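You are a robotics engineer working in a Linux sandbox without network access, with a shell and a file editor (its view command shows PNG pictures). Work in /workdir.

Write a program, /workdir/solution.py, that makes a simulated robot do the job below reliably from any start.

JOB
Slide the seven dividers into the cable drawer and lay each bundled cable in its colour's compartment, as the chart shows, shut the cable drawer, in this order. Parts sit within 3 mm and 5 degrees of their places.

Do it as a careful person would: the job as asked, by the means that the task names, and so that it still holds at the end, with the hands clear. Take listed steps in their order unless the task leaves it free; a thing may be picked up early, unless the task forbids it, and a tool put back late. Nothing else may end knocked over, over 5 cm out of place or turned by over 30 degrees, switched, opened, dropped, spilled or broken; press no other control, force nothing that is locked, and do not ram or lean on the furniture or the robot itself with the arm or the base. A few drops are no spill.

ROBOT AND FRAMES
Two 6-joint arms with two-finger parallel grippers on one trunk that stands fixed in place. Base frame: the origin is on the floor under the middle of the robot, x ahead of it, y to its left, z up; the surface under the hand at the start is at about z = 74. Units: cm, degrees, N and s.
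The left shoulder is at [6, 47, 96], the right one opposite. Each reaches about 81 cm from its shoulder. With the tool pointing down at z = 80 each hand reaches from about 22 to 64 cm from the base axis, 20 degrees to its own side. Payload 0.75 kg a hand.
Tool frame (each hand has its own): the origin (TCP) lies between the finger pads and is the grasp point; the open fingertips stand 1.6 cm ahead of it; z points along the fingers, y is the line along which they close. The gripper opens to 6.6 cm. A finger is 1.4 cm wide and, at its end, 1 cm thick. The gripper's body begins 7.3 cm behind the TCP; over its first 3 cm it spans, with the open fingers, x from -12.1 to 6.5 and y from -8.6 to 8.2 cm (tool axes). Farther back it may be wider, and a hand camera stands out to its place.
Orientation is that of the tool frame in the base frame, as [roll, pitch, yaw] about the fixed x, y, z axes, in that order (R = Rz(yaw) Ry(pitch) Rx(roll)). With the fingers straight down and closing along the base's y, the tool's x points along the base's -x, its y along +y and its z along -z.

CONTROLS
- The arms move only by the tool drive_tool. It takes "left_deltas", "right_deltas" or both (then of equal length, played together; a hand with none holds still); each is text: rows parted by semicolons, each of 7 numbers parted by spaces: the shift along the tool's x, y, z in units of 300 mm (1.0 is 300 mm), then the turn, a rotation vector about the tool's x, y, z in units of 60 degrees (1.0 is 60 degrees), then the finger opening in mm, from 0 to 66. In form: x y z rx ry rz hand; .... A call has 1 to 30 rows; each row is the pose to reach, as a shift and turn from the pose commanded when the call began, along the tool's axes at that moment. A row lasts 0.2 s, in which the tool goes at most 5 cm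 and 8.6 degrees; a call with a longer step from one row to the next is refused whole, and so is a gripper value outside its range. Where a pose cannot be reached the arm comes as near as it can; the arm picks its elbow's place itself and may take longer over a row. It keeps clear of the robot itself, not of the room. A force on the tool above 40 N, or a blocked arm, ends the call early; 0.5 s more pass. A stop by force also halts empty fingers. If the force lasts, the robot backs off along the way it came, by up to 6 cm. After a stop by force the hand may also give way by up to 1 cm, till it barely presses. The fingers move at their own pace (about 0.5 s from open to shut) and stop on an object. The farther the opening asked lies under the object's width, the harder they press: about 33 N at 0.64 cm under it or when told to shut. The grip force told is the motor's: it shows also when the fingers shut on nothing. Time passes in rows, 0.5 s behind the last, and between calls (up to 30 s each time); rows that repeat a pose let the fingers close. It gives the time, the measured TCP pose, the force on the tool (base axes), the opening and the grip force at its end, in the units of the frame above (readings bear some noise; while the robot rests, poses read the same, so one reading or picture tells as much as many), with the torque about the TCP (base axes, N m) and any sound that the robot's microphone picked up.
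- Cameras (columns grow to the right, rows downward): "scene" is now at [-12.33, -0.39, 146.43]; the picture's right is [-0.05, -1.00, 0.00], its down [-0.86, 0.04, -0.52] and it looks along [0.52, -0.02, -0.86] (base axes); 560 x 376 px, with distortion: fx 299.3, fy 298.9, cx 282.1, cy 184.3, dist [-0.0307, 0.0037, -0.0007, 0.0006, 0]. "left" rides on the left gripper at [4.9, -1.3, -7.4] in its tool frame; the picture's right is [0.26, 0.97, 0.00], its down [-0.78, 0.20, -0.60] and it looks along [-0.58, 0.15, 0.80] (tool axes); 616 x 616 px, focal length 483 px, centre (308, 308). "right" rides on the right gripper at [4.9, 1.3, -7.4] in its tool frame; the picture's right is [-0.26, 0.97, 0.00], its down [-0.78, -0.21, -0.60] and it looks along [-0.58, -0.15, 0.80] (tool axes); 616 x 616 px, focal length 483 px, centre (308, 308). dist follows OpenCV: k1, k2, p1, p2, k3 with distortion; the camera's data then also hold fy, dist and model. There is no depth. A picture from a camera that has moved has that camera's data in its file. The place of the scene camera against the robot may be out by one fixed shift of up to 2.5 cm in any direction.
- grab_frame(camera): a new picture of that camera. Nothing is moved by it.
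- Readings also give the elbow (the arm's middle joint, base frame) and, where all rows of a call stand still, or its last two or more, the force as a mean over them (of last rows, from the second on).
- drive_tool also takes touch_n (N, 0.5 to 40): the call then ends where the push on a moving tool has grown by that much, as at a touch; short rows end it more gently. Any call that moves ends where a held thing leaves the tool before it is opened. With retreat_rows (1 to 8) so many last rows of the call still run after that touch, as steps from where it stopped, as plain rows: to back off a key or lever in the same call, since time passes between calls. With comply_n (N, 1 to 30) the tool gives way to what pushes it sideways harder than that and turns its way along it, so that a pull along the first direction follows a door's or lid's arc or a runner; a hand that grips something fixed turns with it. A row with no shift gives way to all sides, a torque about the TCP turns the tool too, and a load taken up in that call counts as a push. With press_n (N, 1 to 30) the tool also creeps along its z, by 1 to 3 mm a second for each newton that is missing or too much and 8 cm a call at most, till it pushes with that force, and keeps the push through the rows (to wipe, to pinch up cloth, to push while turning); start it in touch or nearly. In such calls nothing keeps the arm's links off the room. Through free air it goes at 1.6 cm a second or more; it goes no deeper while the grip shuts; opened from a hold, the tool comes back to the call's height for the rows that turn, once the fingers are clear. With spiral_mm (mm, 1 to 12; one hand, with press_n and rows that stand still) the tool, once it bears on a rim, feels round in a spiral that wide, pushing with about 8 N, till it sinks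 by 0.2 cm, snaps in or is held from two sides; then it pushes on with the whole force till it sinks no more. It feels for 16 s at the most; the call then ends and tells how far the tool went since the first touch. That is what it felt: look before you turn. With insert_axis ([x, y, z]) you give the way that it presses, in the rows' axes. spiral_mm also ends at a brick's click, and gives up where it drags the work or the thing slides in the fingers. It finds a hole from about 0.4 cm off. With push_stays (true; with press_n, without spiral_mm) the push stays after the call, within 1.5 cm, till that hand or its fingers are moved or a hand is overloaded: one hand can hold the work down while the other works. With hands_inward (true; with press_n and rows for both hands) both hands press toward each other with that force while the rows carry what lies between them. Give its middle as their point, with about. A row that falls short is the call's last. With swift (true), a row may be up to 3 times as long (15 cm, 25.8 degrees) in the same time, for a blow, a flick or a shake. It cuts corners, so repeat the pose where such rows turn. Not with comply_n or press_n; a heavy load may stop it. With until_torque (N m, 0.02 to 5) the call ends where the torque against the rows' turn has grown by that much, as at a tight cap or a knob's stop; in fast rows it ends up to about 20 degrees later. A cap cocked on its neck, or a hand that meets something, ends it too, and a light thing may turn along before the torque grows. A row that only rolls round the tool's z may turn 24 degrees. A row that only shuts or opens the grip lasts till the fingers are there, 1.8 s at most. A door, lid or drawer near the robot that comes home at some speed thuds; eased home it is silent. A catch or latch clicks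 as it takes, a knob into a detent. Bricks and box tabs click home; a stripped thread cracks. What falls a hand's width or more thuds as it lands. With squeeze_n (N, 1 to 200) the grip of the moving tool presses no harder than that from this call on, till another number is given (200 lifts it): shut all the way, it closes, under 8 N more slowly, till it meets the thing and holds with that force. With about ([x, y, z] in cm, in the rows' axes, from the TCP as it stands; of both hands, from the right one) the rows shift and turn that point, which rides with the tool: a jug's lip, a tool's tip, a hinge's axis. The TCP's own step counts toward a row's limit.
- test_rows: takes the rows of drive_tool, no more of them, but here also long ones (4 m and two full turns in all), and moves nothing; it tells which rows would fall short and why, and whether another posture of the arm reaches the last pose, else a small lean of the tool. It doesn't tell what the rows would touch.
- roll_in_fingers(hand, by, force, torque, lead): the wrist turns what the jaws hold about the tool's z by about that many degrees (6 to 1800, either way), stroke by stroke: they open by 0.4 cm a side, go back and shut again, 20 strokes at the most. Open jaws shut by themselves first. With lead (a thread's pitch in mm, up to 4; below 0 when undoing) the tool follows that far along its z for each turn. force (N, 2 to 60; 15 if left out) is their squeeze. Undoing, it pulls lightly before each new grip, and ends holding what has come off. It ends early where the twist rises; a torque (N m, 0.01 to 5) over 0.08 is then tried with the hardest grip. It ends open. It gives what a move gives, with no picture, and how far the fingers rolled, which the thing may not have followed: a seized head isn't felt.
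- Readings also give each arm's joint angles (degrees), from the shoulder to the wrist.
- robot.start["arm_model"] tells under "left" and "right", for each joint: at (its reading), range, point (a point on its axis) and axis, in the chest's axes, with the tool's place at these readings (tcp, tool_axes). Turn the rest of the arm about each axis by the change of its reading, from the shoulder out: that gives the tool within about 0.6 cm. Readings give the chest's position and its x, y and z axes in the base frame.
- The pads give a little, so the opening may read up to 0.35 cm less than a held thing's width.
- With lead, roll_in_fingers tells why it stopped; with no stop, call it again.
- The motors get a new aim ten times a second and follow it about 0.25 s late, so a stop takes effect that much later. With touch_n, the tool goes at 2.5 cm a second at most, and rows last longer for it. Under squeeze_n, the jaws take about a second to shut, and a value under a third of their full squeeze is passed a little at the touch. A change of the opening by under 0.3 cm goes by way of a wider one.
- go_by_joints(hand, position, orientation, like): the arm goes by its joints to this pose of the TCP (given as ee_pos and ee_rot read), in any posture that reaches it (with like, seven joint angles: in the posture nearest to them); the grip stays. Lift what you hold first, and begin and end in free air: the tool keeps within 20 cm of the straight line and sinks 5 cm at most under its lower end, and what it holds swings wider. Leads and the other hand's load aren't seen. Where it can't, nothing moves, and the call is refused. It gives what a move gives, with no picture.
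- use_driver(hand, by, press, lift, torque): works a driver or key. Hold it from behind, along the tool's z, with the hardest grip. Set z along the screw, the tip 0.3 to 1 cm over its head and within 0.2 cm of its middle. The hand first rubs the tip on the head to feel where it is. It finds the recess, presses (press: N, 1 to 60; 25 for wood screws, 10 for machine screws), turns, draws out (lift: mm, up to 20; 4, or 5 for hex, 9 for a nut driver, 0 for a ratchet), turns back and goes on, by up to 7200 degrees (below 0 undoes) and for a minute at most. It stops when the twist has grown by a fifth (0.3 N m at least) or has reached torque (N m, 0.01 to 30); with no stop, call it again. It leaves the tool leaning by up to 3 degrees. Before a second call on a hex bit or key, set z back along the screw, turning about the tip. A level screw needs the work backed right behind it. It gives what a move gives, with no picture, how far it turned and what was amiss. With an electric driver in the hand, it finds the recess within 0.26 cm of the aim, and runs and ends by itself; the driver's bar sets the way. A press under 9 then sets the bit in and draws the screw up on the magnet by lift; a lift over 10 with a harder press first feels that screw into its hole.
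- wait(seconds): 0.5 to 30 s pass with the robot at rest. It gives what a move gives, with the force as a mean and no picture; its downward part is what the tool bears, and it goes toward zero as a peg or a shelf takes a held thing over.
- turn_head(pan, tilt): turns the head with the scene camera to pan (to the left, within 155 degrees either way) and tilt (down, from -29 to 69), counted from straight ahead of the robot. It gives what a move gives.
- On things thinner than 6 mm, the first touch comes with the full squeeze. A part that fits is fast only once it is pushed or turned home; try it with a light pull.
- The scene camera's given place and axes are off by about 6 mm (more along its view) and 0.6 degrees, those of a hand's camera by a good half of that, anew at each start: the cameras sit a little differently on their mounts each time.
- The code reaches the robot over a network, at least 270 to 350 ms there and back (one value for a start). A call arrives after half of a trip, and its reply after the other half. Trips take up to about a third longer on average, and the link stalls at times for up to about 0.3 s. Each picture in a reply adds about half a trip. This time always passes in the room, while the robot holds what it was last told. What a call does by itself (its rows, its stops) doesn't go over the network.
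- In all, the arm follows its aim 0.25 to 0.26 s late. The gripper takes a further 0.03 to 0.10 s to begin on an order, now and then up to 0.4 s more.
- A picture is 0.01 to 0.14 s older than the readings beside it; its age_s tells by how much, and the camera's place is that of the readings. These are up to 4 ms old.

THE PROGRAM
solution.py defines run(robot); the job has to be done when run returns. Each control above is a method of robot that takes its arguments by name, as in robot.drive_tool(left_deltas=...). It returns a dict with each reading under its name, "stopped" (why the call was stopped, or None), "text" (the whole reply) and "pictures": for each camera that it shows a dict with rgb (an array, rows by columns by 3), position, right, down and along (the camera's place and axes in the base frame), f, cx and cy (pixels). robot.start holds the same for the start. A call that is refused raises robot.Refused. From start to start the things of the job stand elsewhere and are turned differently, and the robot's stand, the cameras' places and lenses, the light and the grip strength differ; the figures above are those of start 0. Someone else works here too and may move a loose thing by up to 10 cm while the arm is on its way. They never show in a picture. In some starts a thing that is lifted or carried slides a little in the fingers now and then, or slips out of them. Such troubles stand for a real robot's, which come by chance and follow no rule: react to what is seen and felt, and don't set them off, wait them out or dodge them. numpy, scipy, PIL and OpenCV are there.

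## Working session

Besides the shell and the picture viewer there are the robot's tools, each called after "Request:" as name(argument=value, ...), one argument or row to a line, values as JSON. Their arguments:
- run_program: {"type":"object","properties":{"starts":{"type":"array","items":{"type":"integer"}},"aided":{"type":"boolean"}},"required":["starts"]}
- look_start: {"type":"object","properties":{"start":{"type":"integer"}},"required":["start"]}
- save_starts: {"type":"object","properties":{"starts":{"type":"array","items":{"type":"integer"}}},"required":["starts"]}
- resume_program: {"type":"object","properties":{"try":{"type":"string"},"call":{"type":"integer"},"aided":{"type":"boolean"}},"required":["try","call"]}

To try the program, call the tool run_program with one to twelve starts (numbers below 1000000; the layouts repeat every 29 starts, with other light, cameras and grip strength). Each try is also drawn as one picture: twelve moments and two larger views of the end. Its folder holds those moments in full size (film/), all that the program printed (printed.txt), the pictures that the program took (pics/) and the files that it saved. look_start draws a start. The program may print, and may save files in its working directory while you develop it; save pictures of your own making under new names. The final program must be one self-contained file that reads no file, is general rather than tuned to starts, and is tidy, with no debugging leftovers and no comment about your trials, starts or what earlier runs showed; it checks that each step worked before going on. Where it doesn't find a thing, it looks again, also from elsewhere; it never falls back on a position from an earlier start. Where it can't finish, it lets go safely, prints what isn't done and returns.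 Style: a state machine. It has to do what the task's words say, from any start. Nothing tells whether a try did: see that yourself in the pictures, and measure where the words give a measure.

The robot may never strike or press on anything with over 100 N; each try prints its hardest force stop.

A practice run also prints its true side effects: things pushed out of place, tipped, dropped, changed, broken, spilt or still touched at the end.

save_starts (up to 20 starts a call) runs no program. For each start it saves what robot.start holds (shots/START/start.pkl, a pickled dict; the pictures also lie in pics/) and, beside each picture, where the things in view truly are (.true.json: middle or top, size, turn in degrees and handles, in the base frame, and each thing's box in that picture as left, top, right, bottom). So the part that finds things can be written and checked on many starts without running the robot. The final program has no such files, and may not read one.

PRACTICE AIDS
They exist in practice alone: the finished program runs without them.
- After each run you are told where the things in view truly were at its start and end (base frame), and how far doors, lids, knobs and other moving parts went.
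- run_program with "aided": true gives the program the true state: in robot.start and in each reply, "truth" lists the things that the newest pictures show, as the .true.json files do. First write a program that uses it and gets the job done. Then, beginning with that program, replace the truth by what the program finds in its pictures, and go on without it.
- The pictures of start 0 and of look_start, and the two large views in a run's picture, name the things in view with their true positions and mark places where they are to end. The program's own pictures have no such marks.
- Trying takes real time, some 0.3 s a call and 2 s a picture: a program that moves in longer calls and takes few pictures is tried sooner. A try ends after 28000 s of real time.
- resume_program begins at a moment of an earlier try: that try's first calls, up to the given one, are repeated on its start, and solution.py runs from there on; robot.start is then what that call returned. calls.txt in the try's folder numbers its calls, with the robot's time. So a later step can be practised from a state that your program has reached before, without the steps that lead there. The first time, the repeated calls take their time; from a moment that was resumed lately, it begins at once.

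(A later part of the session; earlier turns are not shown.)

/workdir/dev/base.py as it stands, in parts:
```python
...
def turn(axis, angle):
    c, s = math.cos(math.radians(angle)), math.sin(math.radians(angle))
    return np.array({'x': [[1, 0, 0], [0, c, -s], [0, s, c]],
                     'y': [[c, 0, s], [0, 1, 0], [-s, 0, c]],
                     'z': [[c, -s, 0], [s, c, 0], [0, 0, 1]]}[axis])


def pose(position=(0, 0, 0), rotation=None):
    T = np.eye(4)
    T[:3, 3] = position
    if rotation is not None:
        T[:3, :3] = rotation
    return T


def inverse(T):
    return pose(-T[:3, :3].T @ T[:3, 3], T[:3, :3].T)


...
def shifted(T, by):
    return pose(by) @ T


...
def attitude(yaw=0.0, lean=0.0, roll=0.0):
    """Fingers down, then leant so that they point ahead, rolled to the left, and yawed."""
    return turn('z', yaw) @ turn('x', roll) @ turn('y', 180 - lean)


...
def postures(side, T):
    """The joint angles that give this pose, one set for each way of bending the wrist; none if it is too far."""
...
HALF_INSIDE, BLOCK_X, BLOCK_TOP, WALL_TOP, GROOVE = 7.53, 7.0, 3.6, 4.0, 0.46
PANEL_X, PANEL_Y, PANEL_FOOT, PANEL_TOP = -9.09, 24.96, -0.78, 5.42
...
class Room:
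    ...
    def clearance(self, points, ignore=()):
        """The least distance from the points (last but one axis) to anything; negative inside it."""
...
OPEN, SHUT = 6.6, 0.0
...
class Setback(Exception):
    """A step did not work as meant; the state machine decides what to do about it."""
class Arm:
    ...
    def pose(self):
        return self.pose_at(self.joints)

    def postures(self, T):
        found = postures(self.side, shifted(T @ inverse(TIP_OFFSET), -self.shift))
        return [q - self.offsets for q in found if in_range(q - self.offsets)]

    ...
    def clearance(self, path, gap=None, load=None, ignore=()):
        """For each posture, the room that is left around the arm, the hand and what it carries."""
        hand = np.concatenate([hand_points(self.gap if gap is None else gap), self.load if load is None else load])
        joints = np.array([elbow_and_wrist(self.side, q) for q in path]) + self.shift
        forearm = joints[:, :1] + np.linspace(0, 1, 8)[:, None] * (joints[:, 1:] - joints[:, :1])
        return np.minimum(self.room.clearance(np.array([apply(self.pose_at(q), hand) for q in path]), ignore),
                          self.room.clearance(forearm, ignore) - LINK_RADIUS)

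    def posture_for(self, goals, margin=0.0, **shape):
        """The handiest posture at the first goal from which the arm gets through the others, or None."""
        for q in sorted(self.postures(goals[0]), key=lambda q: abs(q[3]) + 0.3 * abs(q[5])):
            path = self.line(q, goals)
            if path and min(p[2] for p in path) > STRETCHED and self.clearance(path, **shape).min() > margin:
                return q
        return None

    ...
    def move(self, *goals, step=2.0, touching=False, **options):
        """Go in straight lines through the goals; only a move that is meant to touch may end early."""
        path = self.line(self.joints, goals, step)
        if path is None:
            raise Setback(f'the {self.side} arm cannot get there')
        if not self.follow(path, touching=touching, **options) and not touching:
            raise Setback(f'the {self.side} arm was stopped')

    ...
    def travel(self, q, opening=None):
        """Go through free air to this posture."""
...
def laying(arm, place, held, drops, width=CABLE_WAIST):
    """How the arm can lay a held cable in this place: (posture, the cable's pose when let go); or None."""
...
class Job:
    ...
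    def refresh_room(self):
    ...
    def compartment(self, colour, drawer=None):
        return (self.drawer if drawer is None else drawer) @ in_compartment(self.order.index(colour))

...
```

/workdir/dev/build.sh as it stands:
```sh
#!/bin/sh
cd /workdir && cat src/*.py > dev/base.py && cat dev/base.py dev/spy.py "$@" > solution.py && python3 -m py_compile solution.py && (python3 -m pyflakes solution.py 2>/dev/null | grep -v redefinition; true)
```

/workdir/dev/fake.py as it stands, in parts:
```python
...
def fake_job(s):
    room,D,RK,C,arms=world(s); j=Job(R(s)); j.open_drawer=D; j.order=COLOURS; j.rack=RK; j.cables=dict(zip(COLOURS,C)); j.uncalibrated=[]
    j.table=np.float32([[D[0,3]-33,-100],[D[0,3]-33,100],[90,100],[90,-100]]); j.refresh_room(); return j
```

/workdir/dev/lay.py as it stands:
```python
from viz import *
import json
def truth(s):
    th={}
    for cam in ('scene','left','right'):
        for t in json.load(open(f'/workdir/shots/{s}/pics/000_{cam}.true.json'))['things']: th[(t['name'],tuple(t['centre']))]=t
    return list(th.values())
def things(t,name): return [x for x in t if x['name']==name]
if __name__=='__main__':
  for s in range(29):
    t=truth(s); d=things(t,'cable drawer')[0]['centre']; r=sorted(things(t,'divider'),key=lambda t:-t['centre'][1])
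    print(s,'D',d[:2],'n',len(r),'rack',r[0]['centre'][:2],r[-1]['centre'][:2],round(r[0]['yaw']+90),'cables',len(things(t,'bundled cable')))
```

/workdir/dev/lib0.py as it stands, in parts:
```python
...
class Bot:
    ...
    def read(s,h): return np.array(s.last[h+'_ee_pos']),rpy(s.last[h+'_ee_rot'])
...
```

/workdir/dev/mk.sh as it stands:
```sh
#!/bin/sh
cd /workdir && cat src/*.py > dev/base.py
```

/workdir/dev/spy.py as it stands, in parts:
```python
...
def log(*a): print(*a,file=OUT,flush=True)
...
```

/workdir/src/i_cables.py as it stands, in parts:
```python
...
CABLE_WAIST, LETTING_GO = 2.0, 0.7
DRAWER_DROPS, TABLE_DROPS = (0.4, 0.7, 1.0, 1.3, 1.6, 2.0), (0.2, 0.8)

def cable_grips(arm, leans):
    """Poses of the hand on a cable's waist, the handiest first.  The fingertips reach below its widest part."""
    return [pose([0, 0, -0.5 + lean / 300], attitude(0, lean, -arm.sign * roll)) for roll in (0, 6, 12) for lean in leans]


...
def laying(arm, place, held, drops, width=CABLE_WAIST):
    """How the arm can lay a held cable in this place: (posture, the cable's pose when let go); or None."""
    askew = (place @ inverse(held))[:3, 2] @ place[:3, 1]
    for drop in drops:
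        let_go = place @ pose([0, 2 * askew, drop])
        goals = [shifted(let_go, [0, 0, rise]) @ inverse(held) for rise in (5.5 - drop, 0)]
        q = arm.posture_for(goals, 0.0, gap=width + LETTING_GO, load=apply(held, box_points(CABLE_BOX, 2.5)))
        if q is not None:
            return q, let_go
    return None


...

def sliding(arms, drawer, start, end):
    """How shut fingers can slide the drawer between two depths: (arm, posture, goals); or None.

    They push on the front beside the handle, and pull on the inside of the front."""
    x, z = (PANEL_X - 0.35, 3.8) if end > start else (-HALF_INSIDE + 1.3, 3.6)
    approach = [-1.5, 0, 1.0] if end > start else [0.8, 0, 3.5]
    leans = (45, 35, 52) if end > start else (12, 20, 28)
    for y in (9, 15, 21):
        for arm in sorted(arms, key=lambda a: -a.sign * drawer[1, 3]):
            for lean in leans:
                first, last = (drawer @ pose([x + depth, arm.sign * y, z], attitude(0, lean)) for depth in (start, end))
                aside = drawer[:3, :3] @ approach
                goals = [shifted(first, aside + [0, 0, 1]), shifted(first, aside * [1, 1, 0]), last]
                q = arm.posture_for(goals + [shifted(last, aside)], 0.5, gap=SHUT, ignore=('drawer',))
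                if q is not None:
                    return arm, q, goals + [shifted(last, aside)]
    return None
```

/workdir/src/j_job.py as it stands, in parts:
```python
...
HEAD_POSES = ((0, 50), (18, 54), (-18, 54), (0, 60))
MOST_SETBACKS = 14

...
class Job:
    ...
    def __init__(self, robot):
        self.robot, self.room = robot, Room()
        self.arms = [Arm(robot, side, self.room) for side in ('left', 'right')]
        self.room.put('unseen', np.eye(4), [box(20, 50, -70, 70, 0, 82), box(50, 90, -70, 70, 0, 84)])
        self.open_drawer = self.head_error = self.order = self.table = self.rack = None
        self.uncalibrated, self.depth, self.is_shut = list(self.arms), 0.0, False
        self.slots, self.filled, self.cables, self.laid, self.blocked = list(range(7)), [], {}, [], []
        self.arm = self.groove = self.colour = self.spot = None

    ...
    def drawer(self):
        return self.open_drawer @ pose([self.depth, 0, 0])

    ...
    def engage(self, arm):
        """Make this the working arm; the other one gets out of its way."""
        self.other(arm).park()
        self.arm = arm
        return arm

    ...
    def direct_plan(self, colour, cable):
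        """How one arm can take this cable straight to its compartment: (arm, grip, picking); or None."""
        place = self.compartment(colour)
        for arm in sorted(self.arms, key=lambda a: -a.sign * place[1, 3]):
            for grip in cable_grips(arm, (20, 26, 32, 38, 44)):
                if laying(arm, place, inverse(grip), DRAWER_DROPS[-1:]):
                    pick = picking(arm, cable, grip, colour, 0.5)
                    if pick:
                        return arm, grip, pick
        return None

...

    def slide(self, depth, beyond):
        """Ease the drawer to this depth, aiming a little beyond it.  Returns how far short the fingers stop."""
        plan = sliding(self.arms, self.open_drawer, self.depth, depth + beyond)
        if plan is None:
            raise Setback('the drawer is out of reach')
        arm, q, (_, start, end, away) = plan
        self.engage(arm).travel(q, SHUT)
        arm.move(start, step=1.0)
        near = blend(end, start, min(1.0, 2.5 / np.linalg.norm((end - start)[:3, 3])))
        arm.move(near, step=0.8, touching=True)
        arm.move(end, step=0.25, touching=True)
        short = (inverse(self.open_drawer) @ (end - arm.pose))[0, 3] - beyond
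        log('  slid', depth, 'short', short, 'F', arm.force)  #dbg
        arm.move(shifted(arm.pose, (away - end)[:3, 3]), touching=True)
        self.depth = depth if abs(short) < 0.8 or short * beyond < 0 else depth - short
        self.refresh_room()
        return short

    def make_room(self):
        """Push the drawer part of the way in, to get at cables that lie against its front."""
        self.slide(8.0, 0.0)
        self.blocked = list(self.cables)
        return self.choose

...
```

```bash
cd /workdir && cat dev/spy.py dev/x_cab.py dev/viz.py dev/t_v.py dev/fake.py dev/t_pl.py; ls runs; ls runs/018_start3
```

```text
import pickle, time
np.set_printoptions(precision=2,suppress=True,linewidth=190)
OUT=open('log.txt','w'); LOG=[]
def log(*a): print(*a,file=OUT,flush=True)
class Spy:
    def __init__(s,r): s.r=r; s.start=r.start; s.Refused=r.Refused; s.truth=r.start.get('truth'); s.D0=(things(s.truth or [],'cable drawer') or [{'centre':None}])[0]['centre']; s.n=0; s.t=0; s.grabs=0
    def __getattr__(s,k):
        def f(**kw):
            o=getattr(s.r,k)(**kw); s.n+=1; s.t=o.get('time',s.t)
            if k=='grab_frame': s.truth=o.get('truth'); s.pic=o['pictures'][kw['camera']]; s.pic['index']=s.grabs; s.pic['truth']=s.truth; s.grabs+=1
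            elif o.get('stopped') or 'reach' in o['text'] or 'ound' in o['text']: log('   !!',s.n,k,o['text'][o['text'].find('head pan'):][25:400].replace('\n',' '))
            return o
        return f
def things(t,name): return [x for x in (t if isinstance(t,list) else t['things']) if x['name']==name]
def eul(T): return Rotation.from_matrix(T[:3,:3]).as_euler('xyz',degrees=True)
def true_divider(arm,k):
    r=arm.robot
    if not r.truth or r.D0 is None: return None
    p=np.array([r.D0[0]+1.8,r.D0[1]+groove_y(k),FLOOR_Z+2]); c=things(r.truth,'divider')
    if not c: return None
    t=min(c,key=lambda x:np.linalg.norm(x['centre']-p)); return np.r_[t['centre']-p,t['yaw']%180-90,t['foot_top_z'][1]-t['foot_top_z'][0]-4]
DUMP=open('dump.pkl','wb')
class Ref:
    pass
def slim(x):
    if isinstance(x,Picture): return ('PIC',dict({k:v for k,v in x.__dict__.items() if k not in('rgb','free')},free=np.packbits(x.free),shape=x.free.shape))
    if isinstance(x,np.ndarray) and x.ndim==3 and len(x)>200: return ('GRID',next((k for k,v in globals().items() if v is x),None))
    return x
def dump(tag,*a,**k): pickle.dump((tag,[slim(x) for x in a],{n:slim(x) for n,x in k.items()}),DUMP); DUMP.flush()
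def dumped(name):
    f=globals()[name]
    def g(*a,**k): dump(name,*a,**k); return f(*a,**k)
    globals()[name]=g
for n_ in ('fit_divider','fit_drawer','fit_cable','fit_rack'):
    if n_ in globals(): dumped(n_)
_init=Picture.__init__
def _init2(s,d): _init(s,d); s.index=d.get('index'); s.truth=d.get('truth')
Picture.__init__=_init2
def true_offset(arm,G):
    c=things(arm.robot.truth or [],'divider')
    if not c: return None
    t=min(c,key=lambda x:np.linalg.norm(x['centre']-G[:3,3])); return np.r_[apply(inverse(G),t['centre']),wrap(t['yaw']+90-heading(G[:3,0]),180)]

JOB=[]
def to_true(): 
    j=JOB[0]; d=j.robot.D0; return pose([d[0]+1.8,d[1],FLOOR_Z])@inverse(j.open_drawer)
def true_cable(arm,G,colour):
    c=things(arm.robot.truth or [],'bundled cable')
    if not c or arm.robot.D0 is None: return None
    G=to_true()@G; t=min(c,key=lambda x:np.linalg.norm(x['centre']-G[:3,3])); return np.r_[apply(inverse(G),t['centre']),wrap(t['yaw']-heading(G[:3,0]),180),t['foot_top_z'][1]-t['foot_top_z'][0]]
def true_laid(arm,colour): return true_cable(arm,JOB[0].compartment(colour),colour)
_to=true_offset
def true_offset(arm,G): return None if arm.robot.D0 is None else _to(arm,to_true()@G)
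def save_state(job):
    st={k:(job.arms.index(v) if isinstance(v,Arm) else v) for k,v in job.__dict__.items() if k not in('robot','room','arms','uncalibrated')}
    pickle.dump((st,[{k:v for k,v in a.__dict__.items() if k not in('robot','room')} for a in job.arms],job.room.groups,job.robot.D0),open(f'state{job.robot.n}.pkl','wb'))
def load_state(job,blob):
    st,arms,job.room.groups,job.robot.D0=pickle.loads(blob); job.__dict__.update(st); job.uncalibrated=[]; job.arm=None if job.arm is None else job.arms[job.arm]
    for a,d in zip(job.arms,arms): a.__dict__.update(d)
def dev_setup(job): pass
def dev_run(job):
    import traceback
    JOB.append(job); dev_setup(job)
    try: job.run()
    except Exception: log(traceback.format_exc()); print(traceback.format_exc()[-400:])
_choose=Job.choose
def choose(self):
    if len(self.filled)<7:
        self.filled=list(range(7)); self.room.put('full rack',self.rack,rack_solids(range(7))); self.slots=[]
    return _choose(self)
Job.choose=choose
MOST_SETBACKS=4
from base import *
def draw(p,T,edges,solids=(),o=None,col=(0,255,0),gain=None):
    if o is None:
        o=p.rgb*(gain or min(2.5,200/np.percentile(p.rgb,90))); o[~p.free]=o[~p.free]*.8+[0,0,50]; o=np.clip(o,0,255).astype(np.uint8)
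    P,_,_=edge_points(edges,.25); c=apply(T,P); P=P[(c[:,2]>2)&unhidden(inverse(T)[:3,3],P,solids)]; uv=p.pixels(apply(T,P)); uv=uv[p.shows(uv,1)]
    for u,v in uv.round().astype(int): o[v,u]=col
    return o
def sheet(ims,cols,out='dev/v.png',scale=1):
    ims=list(ims)
    while len(ims)%cols: ims.append(ims[0]*0)
    m=np.vstack([np.hstack(ims[i:i+cols]) for i in range(0,len(ims),cols)])
    if scale!=1: m=cv2.resize(m,None,fx=scale,fy=scale,interpolation=cv2.INTER_AREA if scale<1 else cv2.INTER_NEAREST)
    cv2.imwrite(out,m[...,::-1])
def hand_read(last,side): return pose(last[side+'_ee_pos'],turn('xyz',last[side+'_ee_rot']))@pose([0,0,1.6])
def q_read(last,side): return np.array(last[side+'_joint angles'])[[0,1,3,4,5,6]]*JOINT_SIGNS[side]
np.set_printoptions(precision=2,suppress=True,linewidth=170)
import pickle, glob, json, base
from PIL import Image
def load_pic(png):
    d=json.load(open(png[:-4]+'.json')); d['rgb']=np.array(Image.open(png).convert('RGB')); return Picture(d)
def replay(run,tag=None):
    files=sorted((f for f in glob.glob(f'/workdir/runs/{run}/pics/*.png') if '/000_' not in f),key=lambda f:int(f.split('/')[-1].split('_')[0])); f=open(f'/workdir/runs/{run}/dump.pkl','rb')
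    def fat(x):
        if isinstance(x,tuple) and len(x)==2 and isinstance(x[0],str):
            if x[0]=='GRID': return getattr(base,x[1]) if x[1] else None
            if x[0]=='PIC':
                d=dict(x[1]); p=load_pic(files[d['index']]); sh=d.pop('shape'); d['free']=np.unpackbits(d['free'])[:sh[0]*sh[1]].reshape(sh).astype(bool); p.__dict__.update(d); p.file=files[d['index']]; return p
        return x
    while True:
        try: t,a,k=pickle.load(f)
        except EOFError: return
        if tag is None or t==tag: yield t,[fat(x) for x in a],{n:fat(x) for n,x in k.items()}
PAL=dict(table=(200,190,160),lining=(200,100,30),wood=(140,110,60),case=(70,20,10),neutral=(255,255,255),blue=(0,80,255),green=(0,200,0),yellow=(255,255,0),pink=(255,120,220),red=(255,0,0))
def kinds(plan):
    o=np.array([PAL[k] for k in TONES],np.uint8)[plan.kinds]; o[~plan.known]=0; return o.transpose(1,0,2)[::-1,::-1].copy()
import sys; sys.path.insert(0,'/workdir/dev')
from viz import *
def files(run): return sorted((f for f in glob.glob(f'/workdir/runs/{run}/pics/*.png') if '/000_' not in f),key=lambda f:int(f.split('/')[-1].split('_')[0]))
def calls(run): return [int(l.split()[0].strip(':.')) for l in open(f'/workdir/runs/{run}/calls.txt') if 'grab_frame' in l]
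ims=[]
for a in sys.argv[3:]:
    run,ns=a.split(':'); F=files(run); C=calls(run)
    for n in ns.split(','):
        i=min(range(len(C)),key=lambda i:abs(C[i]-int(n))); im=np.array(Image.open(F[i]).convert('RGB')); o=np.zeros((616,616,3),np.uint8); o[:im.shape[0],:im.shape[1]]=im
        cv2.putText(o,f'{run[4:]} {C[i]}',(5,605),0,.8,(0,255,0),2); ims.append(o)
sheet(ims,int(sys.argv[1]),'/workdir/dev/v.png',float(sys.argv[2]))
from viz import *
from lay import truth,things
import pickle
base.log=lambda *a:0
base.dump=lambda *a,**k:0
class R:
    def __init__(s,n): s.start=pickle.load(open(f'/workdir/shots/{n}/start.pkl','rb'))
def world(s,dividers=True):
    t=truth(s); d=things(t,'cable drawer')[0]['centre']; D=pose([d[0]+1.8,d[1],FLOOR_Z]); r=things(t,'divider')
    room=Room(); room.put('drawer',D,drawer_shape()[1]+[HANDLE,CABINET,CHART])
    RK=pose(np.mean([x['centre'] for x in r],0),turn('z',r[0]['yaw']+90)); room.put('rack',RK,[RACK_BLOCK])
    if dividers: room.put('dividers',D,divider_solids(range(7)))
    C=[pose([*c['centre'][:2],CABLE_Z],turn('z',c['yaw'])) for c in things(t,'bundled cable')]
    for i,c in enumerate(C): room.put(i,c,[CABLE_BOX])
    rb=R(s); return room,D,RK,C,[Arm(rb,x,room) for x in ('left','right')]
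def fake_job(s):
    room,D,RK,C,arms=world(s); j=Job(R(s)); j.open_drawer=D; j.order=COLOURS; j.rack=RK; j.cables=dict(zip(COLOURS,C)); j.uncalibrated=[]
    j.table=np.float32([[D[0,3]-33,-100],[D[0,3]-33,100],[90,100],[90,-100]]); j.refresh_room(); return j
import sys,time; sys.path.insert(0,'/workdir/dev')
from fake import *
for s in range(int(sys.argv[1]),29,2):
    j=fake_job(s); j.filled=list(range(7)); j.slots=[]; o=[]; t0=time.time()
    for _ in range(25):
        j.refresh_room()
        if j.depth and not j.blocked: o.append('pull' if sliding(j.arms,j.open_drawer,8,-.8) else 'NOPULL'); j.depth=0; continue
        if not j.cables: break
        p=next(j.cable_plans(),None)
        if p is None:
            if j.blocked: o.append('FAIL'); break
            o.append('push' if sliding(j.arms,j.open_drawer,0,8) else 'NOPUSH'); j.depth=8; j.blocked=list(j.cables); continue
        c,a,g,pk,spot=p
        if spot is None:
            l=laying(a,j.compartment(c),inverse(g),DRAWER_DROPS); o.append(f'{c[:3]}{np.degrees(np.arcsin(g[0,2])):.0f}{"r"*round(abs(g[1,2])*10)}:{l[1][2,3]-FLOOR_Z-1.15:.1f}'); del j.cables[c]
        else: j.cables[c]=spot; o.append('>'+c[:3]); j.blocked=[x for x in j.blocked if x!=c]
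    print(s,*o,'shut' if sliding(j.arms,j.open_drawer,0,17.9) else 'NOSHUT',round(time.time()-t0),flush=True)
002_start1
004_start0
005_start0
006_start0
007_start0
007_start12
007_start3
007_start9
008_start29
008_start30
008_start31
009_start0
010_start3
011_start0
012_start3
013_start0
014_start0
015_start17
015_start3
016_start17
017_start30
017_start33
017_start42
017_start46
017_start68
017_start73
018_start3
018_start4
calls.txt
dump.pkl
film
film.png
log.txt
pics
printed.txt
solution.py
state108.pkl
state46.pkl
state81.pkl
state92.pkl
```

View /workdir/start0/pics/000_scene.png

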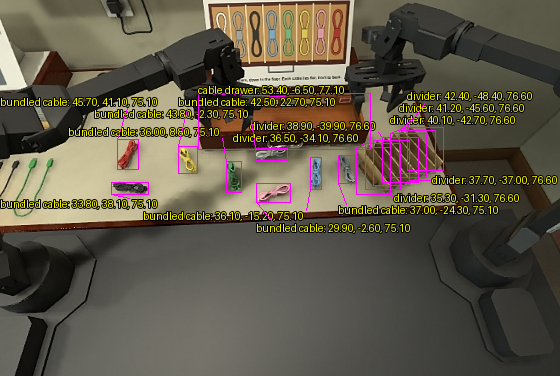

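```bash
cd /workdir && sh dev/mk.sh; cat > dev/t_sl.py <<'E'
import sys,time; sys.path.insert(0,'/workdir/dev')
from fake import *
for s in (0,3,1):
    j=fake_job(s); j.filled=list(range(7)); j.slots=[]; j.cables={}; j.refresh_room()
    D=j.open_drawer; print(s,D[:3,3])
    for start,end in ((0,17.9),(8,-.8)):
        x,z=(PANEL_X-.35,3.8) if end>start else (-HALF_INSIDE+1.3,3.6)
        for arm in j.arms:
          for y in (9,15,21):
            o=[]
            for lean in ((45,35,52,60,70) if end>start else (12,20,28)):
                T=D@pose([x+end,arm.sign*y,z],attitude(0,lean)); T0=D@pose([x+start,arm.sign*y,z],attitude(0,lean))
                q=arm.postures(T); q0=arm.postures(T0)
                o.append(f'{lean}:'+(f'{arm.clearance(q[:1],gap=0,ignore=("drawer",))[0]:.1f}/e{q[0][2]:.0f}' if q else '-')+'|'+(f'{arm.clearance(q0[:1],gap=0,ignore=("drawer",))[0]:.1f}' if q0 else '-'))
            print('  ',start,end,arm.side,y,*o)
E
python3 dev/t_sl.py; cat shots/0/pics/*scene*.true.json | head -c 2500
```

```text
0 [55.2 -6.5 75.8]
   0 17.9 left 9 45:-|2.9 35:-|2.9 52:-|3.0 60:-|3.0 70:-|2.5
   0 17.9 left 15 45:-1.3/e48|2.9 35:-4.0/e30|2.9 52:-0.8/e55|3.0 60:-0.8/e60|3.0 70:-0.7/e63|2.5
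   0 17.9 left 21 45:-1.3/e66|2.9 35:-4.0/e56|2.9 52:-0.8/e72|3.0 60:-0.8/e76|3.0 70:-0.7/e78|2.5
   0 17.9 right 9 45:-1.3/e69|2.9 35:-4.0/e59|2.9 52:-0.8/e74|3.0 60:-0.8/e78|3.0 70:-0.7/e81|2.5
   0 17.9 right 15 45:-1.3/e81|2.9 35:-4.0/e72|2.9 52:-0.8/e85|3.0 60:-0.8/e89|3.0 70:-0.7/e92|2.5
   0 17.9 right 21 45:-1.3/e89|2.9 35:-4.0/e81|2.9 52:-0.8/e94|3.0 60:-0.8/e98|2.6 70:-0.7/e100|0.7
   8 -0.8 left 9 12:2.2/e40|- 20:2.2/e52|- 28:2.2/e60|-
   8 -0.8 left 15 12:2.2/e64|- 20:2.2/e72|-0.9 28:2.2/e79|1.0
   8 -0.8 left 21 12:2.2/e79|-2.7 20:2.2/e86|-0.9 28:2.2/e92|1.0
   8 -0.8 right 9 12:2.2/e81|-2.7 20:2.2/e88|-0.9 28:2.2/e94|1.0
   8 -0.8 right 15 12:2.2/e92|-2.7 20:2.2/e99|-0.9 28:2.2/e105|1.0
   8 -0.8 right 21 12:2.2/e101|-2.7 20:2.2/e108|-0.9 28:2.2/e114|1.0
3 [60.2  8.5 75.8]
   0 17.9 left 9 45:-1.3/e55|2.9 35:-4.0/e40|2.9 52:-0.8/e62|3.0 60:-0.8/e67|3.0 70:-0.7/e71|2.5
   0 17.9 left 15 45:-1.3/e68|2.9 35:-4.0/e57|2.9 52:-0.8/e74|3.0 60:-0.8/e79|3.0 70:-0.7/e82|2.5
   0 17.9 left 21 45:-1.3/e77|2.9 35:-4.0/e67|2.9 52:-0.8/e82|3.0 60:-0.8/e87|3.0 70:-0.7/e90|2.5
   0 17.9 right 9 45:-|2.9 35:-|2.9 52:-|3.0 60:-|3.0 70:-|2.5
   0 17.9 right 15 45:-|2.9 35:-|2.9 52:-|3.0 60:-|3.0 70:-|2.5
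   0 17.9 right 21 45:-1.3/e38|2.9 35:-|2.9 52:-0.8/e48|3.0 60:-0.8/e54|2.6 70:-0.7/e58|0.7
   8 -0.8 left 9 12:2.2/e71|-2.7 20:2.2/e80|-0.9 28:2.2/e87|1.0
   8 -0.8 left 15 12:2.2/e82|-2.7 20:2.2/e90|-0.9 28:2.2/e97|1.0
   8 -0.8 left 21 12:2.2/e90|-2.7 20:2.2/e98|-0.9 28:2.2/e105|1.0
   8 -0.8 right 9 12:-|- 20:-|- 28:2.2/e30|-
   8 -0.8 right 15 12:2.2/e35|- 20:2.2/e50|- 28:2.2/e60|-
   8 -0.8 right 21 12:2.2/e59|- 20:2.2/e69|-0.9 28:2.2/e77|1.0
1 [ 55.2 -16.5  75.8]
   0 17.9 left 9 45:-|- 35:-|- 52:-|- 60:-|- 70:-|-
   0 17.9 left 15 45:-|2.9 35:-|2.9 52:-|3.0 60:-|3.0 70:-|2.5
   0 17.9 left 21 45:-|2.9 35:-|2.9 52:-|3.0 60:-0.8/e44|3.0 70:-|2.5
   0 17.9 right 9 45:-1.3/e87|2.9 35:-4.0/e78|2.9 52:-0.8/e91|3.0 60:-0.8/e95|3.0 70:-0.7/e98|2.5
   0 17.9 right 15 45:-1.3/e94|2.9 35:-4.0/e86|2.9 52:-0.8/e98|3.0 60:-0.8/e102|3.0 70:-0.7/e105|2.5
   0 17.9 right 21 45:-1.3/e99|2.9 35:-4.0/e90|2.9 52:-0.8/e103|3.0 60:-0.8/e107|3.0 70:-0.7/e109|1.5
   8 -0.8 left 9 12:-|- 20:-|- 28:-|-
   8 -0.8 left 15 12:-|- 20:2.2/e27|- 28:2.2/e42|-
   8 -0.8 left 21 12:2.2/e49|- 20:2.2/e59|- 28:2.2/e67|1.0
   8 -0.8 right 9 12:2.2/e98|-2.7 20:2.2/e105|-0.9 28:2.2/e111|1.0
   8 -0.8 right 15 12:2.2/e105|-2.7 20:2.2/e112|-0.9 28:2.2/e118|1.0
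   8 -0.8 right 21 12:2.2/e110|-2.7 20:2.2/e117|-0.9 28:2.2/e123|1.0
{"time_s": 0.0, "things": [{"name": "divider", "centre": [35.3, -31.3, 76.6], "size": [0.4, 14.9, 4.0], "yaw": -68.0, "tilt": 0, "foot_top_z": [74.6, 78.6], "box": [356, 147, 390, 194]}, {"name": "divider", "centre": [36.5, -34.1, 76.6], "size": [0.4, 14.9, 4.0], "yaw": -68.0, "tilt": 0, "foot_top_z": [74.6, 78.6], "box": [365, 143, 400, 189]}, {"name": "divider", "centre": [37.7, -37.0, 76.6], "size": [0.4, 14.9, 4.0], "yaw": -68.0, "tilt": 0, "foot_top_z": [74.6, 78.6], "box": [373, 140, 409, 185]}, {"name": "divider", "centre": [38.9, -39.9, 76.6], "size": [0.4, 14.9, 4.0], "yaw": -68.0, "tilt": 0, "foot_top_z": [74.6, 78.6], "box": [382, 137, 418, 182]}, {"name": "divider", "centre": [40.1, -42.7, 76.6], "size": [0.4, 14.9, 4.0], "yaw": -68.0, "tilt": 0, "foot_top_z": [74.6, 78.6], "box": [390, 133, 426, 177]}, {"name": "divider", "centre": [41.2, -45.6, 76.6], "size": [0.4, 14.9, 4.0], "yaw": -68.0, "tilt": 0, "foot_top_z": [74.6, 78.6], "box": [399, 130, 435, 173]}, {"name": "divider", "centre": [42.4, -48.4, 76.6], "size": [0.4, 14.9, 4.0], "yaw": -68.0, "tilt": 0, "foot_top_z": [74.6, 78.6], "box": [407, 127, 443, 170]}, {"name": "bundled cable", "centre": [43.8, -2.3, 75.1], "size": [10.1, 3.0, 2.3], "yaw": 103.0, "tilt": 0, "foot_top_z": [74.0, 76.3], "box": [255, 148, 287, 160]}, {"name": "bundled cable", "centre": [37.0, -24.3, 75.1], "size": [10.2, 3.1, 2.3], "yaw": 7.0, "tilt": 0, "foot_top_z": [74.0, 76.3], "box": [338, 155, 355, 183]}, {"name": "bundled cable", "centre": [33.8, 38.1, 75.1], "size": [10.2, 2.9, 2.3], "yaw": -102.0, "tilt": 0, "foot_top_z": [73.9, 76.3], "box": [111, 182, 148, 194]}, {"name": "bundled cable", "centre": [36.1, -15.2, 75.1], "size": [10.2, 2.9, 2.3], "yaw":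 168.0, "tilt": 0, "foot_top_z": [74.0, 76.3], "box": [310, 157, 321, 189]}, {"name": "bundled cable", "centre": [36.0, 8.8, 75.1], "size": [10.2, 3.0, 2.3], "yaw": -168.0, "tilt": 0, "foot_top_z": [74.0, 76.3], "box": [226, 161, 241, 192]}, {"name": "bundled cable", "centre": [42.5, 22.7, 75.1], "size": [10.2, 2.9, 2.3], "yaw": -152.0, "tilt": 0, "foot_top_z": [74.0, 76.3], "box": [178, 146, 197, 173]}, {"name": "bundled cable", "centre": [29.9, -2.6, 75.1], "size": [10.2, 2.8, 2.2], "yaw": -70.0, "tilt": 1, "foot_top_z": [73.9, 76.2], "box": [256, 183, 290, 202]}, {"name": "bundled cable", "centre": [45.7, 41.1, 75.1], "size": [10.2, 3.1, 2.3], "yaw": 167.0, "tilt": 1, "foot_top_z": [74.0, 76.3], "box": [117, 139, 138, 169]}, {"name": "cable drawer", "centr
```

```bash
cd /workdir && cat > dev/t_far.py <<'E'
import sys,time; sys.path.insert(0,'/workdir/dev')
from fake import *
j=fake_job(3); j.filled=list(range(7)); j.slots=[]; j.cables={}; j.refresh_room()
drops=np.arange(.2,3.7,.2)
for colour in ('yellow','green','pink'):
  place=j.compartment(colour); print(colour,place[:3,3])
  arm=j.arms[1] if place[1,3]<0 else j.arms[0]
  for yaw in (0,3):
    for x in (0,-.8,-1.5):
      for roll in (0,6,12,16):
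        o=[]
        for lean in (26,32,38,44,50):
            g=pose([0,0,-.5+lean/300],attitude(0,lean,-arm.sign*roll))
            l=laying(arm,place@pose([x,0,0],turn('z',-arm.sign*yaw)),inverse(g),drops)
            o.append(f'{lean}:'+(f'{l[1][2,3]-place[2,3]:.1f}' if l else ' - '))
        if any('.' in a for a in o): print('  ',yaw,x,roll,*o)
E
python3 dev/t_far.py
```

```text
yellow [60.2  -0.5  76.95]
   0 0 6 26: -  32: -  38: -  44: -  50:3.0
   0 0 12 26: -  32: -  38: -  44:2.6 50:3.6
   0 0 16 26: -  32: -  38:2.4 44:3.2 50: - 
   0 -0.8 6 26: -  32: -  38: -  44:3.0 50:2.6
   0 -0.8 12 26: -  32: -  38:2.2 44:2.6 50:2.6
   0 -0.8 16 26: -  32:2.2 38:2.4 44:2.4 50:2.8
   0 -1.5 0 26: -  32: -  38: -  44: -  50:3.2
   0 -1.5 6 26: -  32: -  38: -  44:2.2 50:2.6
   0 -1.5 12 26: -  32: -  38:2.2 44:2.6 50:2.8
   0 -1.5 16 26: -  32:2.2 38:2.4 44:2.4 50:3.2
   3 0 6 26: -  32: -  38: -  44:3.0 50:2.6
   3 0 12 26: -  32: -  38:2.2 44:2.6 50:3.6
   3 0 16 26: -  32: -  38:2.4 44:3.2 50: - 
   3 -0.8 0 26: -  32: -  38: -  44: -  50:2.8
   3 -0.8 6 26: -  32: -  38: -  44:2.2 50:2.6
   3 -0.8 12 26: -  32: -  38:2.2 44:2.6 50:2.8
   3 -0.8 16 26: -  32:2.2 38:2.4 44:3.2 50:3.0
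   3 -1.5 0 26: -  32: -  38: -  44:3.4 50:2.8
   3 -1.5 6 26: -  32: -  38:2.2 44:2.2 50:2.6
   3 -1.5 12 26: -  32:2.0 38:2.2 44:2.6 50:2.8
   3 -1.5 16 26: -  32:2.2 38:2.4 44:2.8 50:3.2
green [60.2   5.5  76.95]
   0 0 0 26: -  32: -  38:1.6 44:2.0 50:2.8
   0 0 6 26: -  32:1.6 38:2.0 44:2.2 50:3.2
   0 0 12 26:1.8 32:2.0 38:2.2 44:2.6 50:3.6
   0 0 16 26:2.0 32:2.2 38:2.4 44:3.2 50: - 
   0 -0.8 0 26: -  32:1.4 38:1.6 44:2.0 50:2.8
   0 -0.8 6 26:1.4 32:1.6 38:2.0 44:2.2 50:3.2
   0 -0.8 12 26:1.8 32:2.0 38:2.2 44:2.6 50:3.4
   0 -0.8 16 26:2.0 32:2.2 38:2.4 44:2.6 50: - 
   0 -1.5 0 26: -  32:1.4 38:1.6 44:2.0 50:2.8
   0 -1.5 6 26:1.4 32:1.6 38:2.0 44:2.2 50:3.2
   0 -1.5 12 26:1.8 32:2.0 38:2.2 44:2.6 50:3.4
   0 -1.5 16 26:2.0 32:2.2 38:2.4 44:2.6 50: - 
   3 0 0 26: -  32:1.4 38:1.6 44:2.0 50:2.8
   3 0 6 26: -  32:1.6 38:2.0 44:2.2 50:3.2
   3 0 12 26:1.8 32:2.0 38:2.2 44:2.6 50:3.6
   3 0 16 26:2.0 32:2.2 38:2.4 44:3.2 50: - 
   3 -0.8 0 26: -  32:1.4 38:1.6 44:2.0 50:2.8
   3 -0.8 6 26:1.4 32:1.6 38:2.0 44:2.2 50:3.2
   3 -0.8 12 26:1.8 32:2.0 38:2.2 44:2.6 50:3.4
   3 -0.8 16 26:2.0 32:2.2 38:2.4 44:3.2 50: - 
   3 -1.5 0 26: -  32:1.4 38:1.6 44:2.0 50:2.8
   3 -1.5 6 26:1.4 32:1.6 38:2.0 44:2.2 50:3.2
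   3 -1.5 12 26:1.8 32:2.0 38:2.2 44:2.6 50:3.4
   3 -1.5 16 26:2.0 32:2.2 38:2.4 44:2.8 50: - 
pink [60.2  -6.5  76.95]
   0 0 0 26: -  32:1.4 38:1.6 44:2.0 50:2.2
   0 0 6 26:1.4 32:1.6 38:2.0 44:2.2 50:2.6
   0 0 12 26:1.8 32:2.0 38:2.2 44:2.6 50:3.6
   0 0 16 26:2.0 32:2.2 38:2.4 44:3.2 50: - 
   0 -0.8 0 26: -  32:1.4 38:1.6 44:2.0 50:2.2
   0 -0.8 6 26:1.4 32:1.6 38:2.0 44:2.2 50:2.6
   0 -0.8 12 26:1.8 32:2.0 38:2.2 44:2.6 50:2.6
   0 -0.8 16 26:2.0 32:2.2 38:2.4 44:2.4 50:2.8
   0 -1.5 0 26:1.2 32:1.4 38:1.6 44:2.0 50:2.2
   0 -1.5 6 26:1.4 32:1.6 38:2.0 44:2.2 50:2.6
   0 -1.5 12 26:1.8 32:2.0 38:2.2 44:2.6 50:2.8
   0 -1.5 16 26:2.0 32:2.2 38:2.4 44:2.4 50:3.2
   3 0 0 26: -  32:1.4 38:1.6 44:2.0 50:2.2
   3 0 6 26:1.4 32:1.6 38:2.0 44:2.2 50:2.6
   3 0 12 26:1.8 32:2.0 38:2.2 44:2.6 50:3.6
   3 0 16 26:2.0 32:2.2 38:2.4 44:3.2 50: - 
   3 -0.8 0 26:1.2 32:1.4 38:1.6 44:2.0 50:2.2
   3 -0.8 6 26:1.4 32:1.6 38:2.0 44:2.2 50:2.6
   3 -0.8 12 26:1.8 32:2.0 38:2.2 44:2.6 50:2.8
   3 -0.8 16 26:2.0 32:2.2 38:2.4 44:3.2 50:3.0
   3 -1.5 0 26:1.2 32:1.4 38:1.6 44:2.0 50:2.2
   3 -1.5 6 26:1.4 32:1.6 38:2.0 44:2.2 50:2.6
   3 -1.5 12 26:1.8 32:2.0 38:2.2 44:2.6 50:2.8
   3 -1.5 16 26:2.0 32:2.2 38:2.4 44:2.8 50:3.2
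```

```bash
cd /workdir && python3 - <<'E'
import re
p='src/i_cables.py'; s=open(p).read()
s=s.replace("DRAWER_DROPS, TABLE_DROPS = (0.4, 0.7, 1.0, 1.3, 1.6, 2.0), (0.2, 0.8)","DRAWER_DROPS, TABLE_DROPS = np.arange(0.4, 3.1, 0.2), (0.2, 0.8)")
s=s.replace("""    return [pose([0, 0, -0.5 + lean / 300], attitude(0, lean, -arm.sign * roll)) for roll in (0, 6, 12) for lean in leans]""",
"""    angles = sorted(itertools.product(leans, (0, 6, 12, 16)), key=lambda pair: abs(pair[0] - leans[0]) + 2.5 * pair[1])
    return [pose([0, 0, -0.5 + lean / 300], attitude(0, lean, -arm.sign * roll)) for lean, roll in angles]""")
s=s.replace("""    for drop in drops:
        let_go = place @ pose([0, 2 * askew, drop])""","""    for drop, nearer in itertools.product(drops, (0, 0.8, 1.4)):
        let_go = place @ pose([-nearer, 2 * askew, drop])""")
i=s.index('def sliding')
s=s[:i]+'''def sliding(arms, drawer, start, end):
    """How shut fingers can slide the drawer between two depths: (arm, posture, first pose, last pose, retreat); or None.

    They push on the front beside the handle, and pull on the inside of the front."""
    pushing = end > start
    retreat = drawer[:3, :3] @ ([-1.5, 0, 1.0] if pushing else [1.0, 0, 3.5])
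    for y, lean in itertools.product((9, 15, 21), (55, 62) if pushing else (28, 35)):
        x = PANEL_X - 0.35 if pushing else -HALF_INSIDE + lean / 14
        for arm in sorted(arms, key=lambda a: -a.sign * drawer[1, 3]):
            first, last = (drawer @ pose([x + depth, arm.sign * y, 3.8], attitude(0, lean)) for depth in (start, end))
            goals = [shifted(first, retreat + [0, 0, 1]), shifted(first, retreat * [1, 1, 0]), last, shifted(last, retreat)]
            q = arm.posture_for(goals, -0.3, gap=SHUT, ignore=('drawer',))
            if q is not None and arm.postures(shifted(last, -retreat)):
                return arm, q, goals[1], last, retreat
    return None


'''
open(p,'w').write(s)
p='src/j_job.py'; s=open(p).read()
s=s.replace("(20, 26, 32, 38, 44)","(20, 26, 32, 38, 44, 50)")
a=s.index("    def slide("); b=s.index("    def make_room")
s=s[:a]+'''    def slide(self, depth, beyond):
        """Ease the drawer to this depth, aiming a little beyond it, and note where it gets to."""
        plan = sliding(self.arms, self.open_drawer, self.depth, depth)
        if plan is None:
            raise Setback('the drawer is out of reach')
        arm, q, start, end, retreat = plan
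        inward = self.open_drawer[:3, 0]
        self.engage(arm).travel(q, SHUT)
        arm.move(start, step=1.0)
        arm.move(shifted(end, 2 * np.sign(self.depth - depth) * inward), step=0.8, touching=True)
        arm.move(shifted(end, beyond * inward), step=0.25, touching=True)
        short = (end - arm.pose)[:3, 3] @ inward
        log('  slid', depth, 'short', short, 'F', arm.force)  #dbg
        arm.move(shifted(arm.pose, retreat), touching=True)
        self.depth = depth if abs(short) < 0.8 or short * beyond < 0 else depth - short
        self.refresh_room()

'''+s[b:]
s=s.replace('''        self.slide(8.0, 0.0)
''','''        self.pushes += 1
        if self.pushes > 3:
            raise Setback('no cable can be reached')
        self.slide(8.0, 0.0)
''').replace("self.uncalibrated, self.depth, self.is_shut = list(self.arms), 0.0, False","self.uncalibrated, self.depth, self.pushes, self.is_shut = list(self.arms), 0.0, 0, False")
open(p,'w').write(s)
E
sed -i 's/8,-.8)/8,0)/; s/0,17.9)/0,17)/' dev/t_pl.py; sh dev/mk.sh; (python3 dev/t_pl.py 0 > /tmp/a0 2>&1 & python3 dev/t_pl.py 1 > /tmp/a1 2>&1; wait); sort -n /tmp/a0 /tmp/a1
```

```text
0 bla26:1.2 blu20:1.0 gre20:1.0 pin20:1.0 >gre gre20:1.0 >yel yel20:1.0 >red red20:1.0 push >whi pull whi20:1.0 shut 35
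1 whi20r:1.2 gre26:1.2 blu20:1.0 pin20:1.0 red20rr:1.6 >bla bla20:1.0 >yel yel20:1.0 push >gre pull gre20:1.0 shut 19
2 whi20r:1.2 bla26:1.2 blu20:1.0 gre20rr:1.6 yel20:1.0 >gre gre20:1.0 >pin pin20:1.0 >red red20:1.0 shut 7
3 whi20:1.0 gre26rr:2.0 bla20:1.0 blu20:1.0 gre32:1.4 yel38rr:2.6 >pin pin26:1.2 >red red20:1.0 shut 4
4 blu26:1.2 gre26:1.2 pin20:1.0 >whi whi20:1.0 >bla bla44:2.0 >yel yel20:1.0 push >gre >red pull gre38:1.6 red20r:1.2 shut 24
5 whi26:1.2 gre20r:1.2 bla20:1.0 blu20:1.0 gre32:1.4 yel38rr:2.6 >pin pin26:1.2 >red red20:1.0 shut 5
6 whi20:1.0 gre20rr:1.6 bla20:1.0 blu38:1.6 gre32:1.4 yel38rr:2.6 >pin pin26:1.2 push >red pull red20:1.0 shut 8
7 whi20:1.0 bla26:1.2 gre26:1.2 pin20:1.0 >gre gre20:1.0 >yel yel20:1.0 >red red20:1.0 push >blu pull blu20:1.0 shut 38
8 whi20:1.0 gre20rrr:1.8 bla26:1.2 blu20:1.0 gre32:1.4 >yel yel20:1.0 >pin pin20:1.0 >red red20:1.0 shut 6
9 whi20:1.0 bla26:1.2 blu20:1.0 gre20:1.0 pin26rr:2.0 >gre gre20:1.0 >yel yel20:1.0 >red red20:1.0 shut 9
10 whi20:1.0 gre26:1.2 bla20:1.0 blu20:1.0 gre32:1.4 yel38rr:2.6 pin20:1.0 >red red20:1.0 shut 3
11 whi20:1.0 gre20:1.0 bla20:1.0 blu20:1.0 gre20:1.0 yel26:1.2 pin50r:2.6 >red red20:1.0 shut 5
12 whi38:1.6 blu26:1.2 gre38r:2.0 yel38rr:2.2 pin20:1.0 >gre gre38:1.6 >bla bla44:2.0 >red red20:1.0 shut 11
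13 whi20:1.0 blu26:1.2 gre20:1.0 pin20:1.0 >gre gre38:1.6 >bla bla44:2.0 >yel yel20:1.0 >red red20:1.0 shut 12
14 whi20:1.0 gre20:1.0 bla26:1.2 blu20:1.0 pin20:1.0 >gre gre20:1.0 >yel yel20:1.0 >red red20:1.0 shut 7
15 whi20:1.0 gre20:1.0 bla20:1.0 blu20:1.0 gre20:1.0 yel20:1.0 pin32r:1.6 >red red20:1.0 shut 4
16 whi20:1.0 gre20:1.0 bla32:1.4 blu20:1.0 gre32:1.4 yel32:1.4 >red red20:1.0 push >pin pull pin20:1.0 shut 13
17 whi26:1.2 bla26:1.2 blu20:1.0 yel20:1.0 pin20:1.0 >gre gre20:1.0 >gre gre20:1.0 >red red20:1.0 shut 9
18 whi20:1.0 bla26:1.2 blu20:1.0 gre20:1.0 red20:1.0 >gre gre20:1.0 >yel yel20:1.0 >pin pin20:1.0 shut 8
19 whi20:1.0 bla20:1.0 blu20:1.0 gre32:1.4 yel38rr:2.6 pin20rrr:1.8 >gre gre20:1.0 >red red20:1.0 shut 6
20 whi20:1.0 gre20:1.0 bla20:1.0 blu20:1.0 gre20:1.0 yel38:1.6 pin44r:2.2 >red red20:1.0 shut 5
21 whi20r:1.2 bla26:1.2 blu20:1.0 pin20:1.0 >gre gre20:1.0 >gre gre20:1.0 >yel yel20:1.0 >red red20:1.0 shut 10
22 whi20:1.0 bla26:1.2 blu20:1.0 pin20:1.0 red20:1.0 >gre gre20:1.0 >yel yel20:1.0 push >gre pull gre20:1.0 shut 20
23 whi20:1.0 gre26:1.2 bla20:1.0 blu20:1.0 gre32:1.4 yel38rr:2.6 >red red20:1.0 push >pin pull pin20:1.0 shut 9
24 whi20:1.0 gre20:1.0 bla20:1.0 blu20:1.0 gre32:1.4 >yel yel44r:2.2 >red red20:1.0 push >pin pull pin26:1.2 shut 13
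25 whi20r:1.2 bla26:1.2 blu20:1.0 pin20r:1.2 red32:1.4 >gre gre20:1.0 >gre gre20:1.0 >yel yel20:1.0 shut 9
26 whi32:1.4 gre20:1.0 bla20:1.0 blu20:1.0 gre20rr:1.6 yel38rr:2.6 >pin pin20:1.0 >red red20:1.0 shut 4
27 whi20:1.0 blu26:1.2 gre20:1.0 yel32rr:2.2 pin20:1.0 >gre gre38:1.6 >bla bla44:2.0 >red red20:1.0 shut 10
28 whi26:1.2 bla26:1.2 blu20:1.0 pin20:1.0 red26:1.2 >gre gre20:1.0 >gre gre20:1.0 >yel yel20:1.0 shut 7
```

```bash
cd /workdir && sed -i 's/^MOST_SETBACKS = 14/MOST_SETBACKS = 8/' src/j_job.py && dev/build.sh
```

```text
(no output)
```

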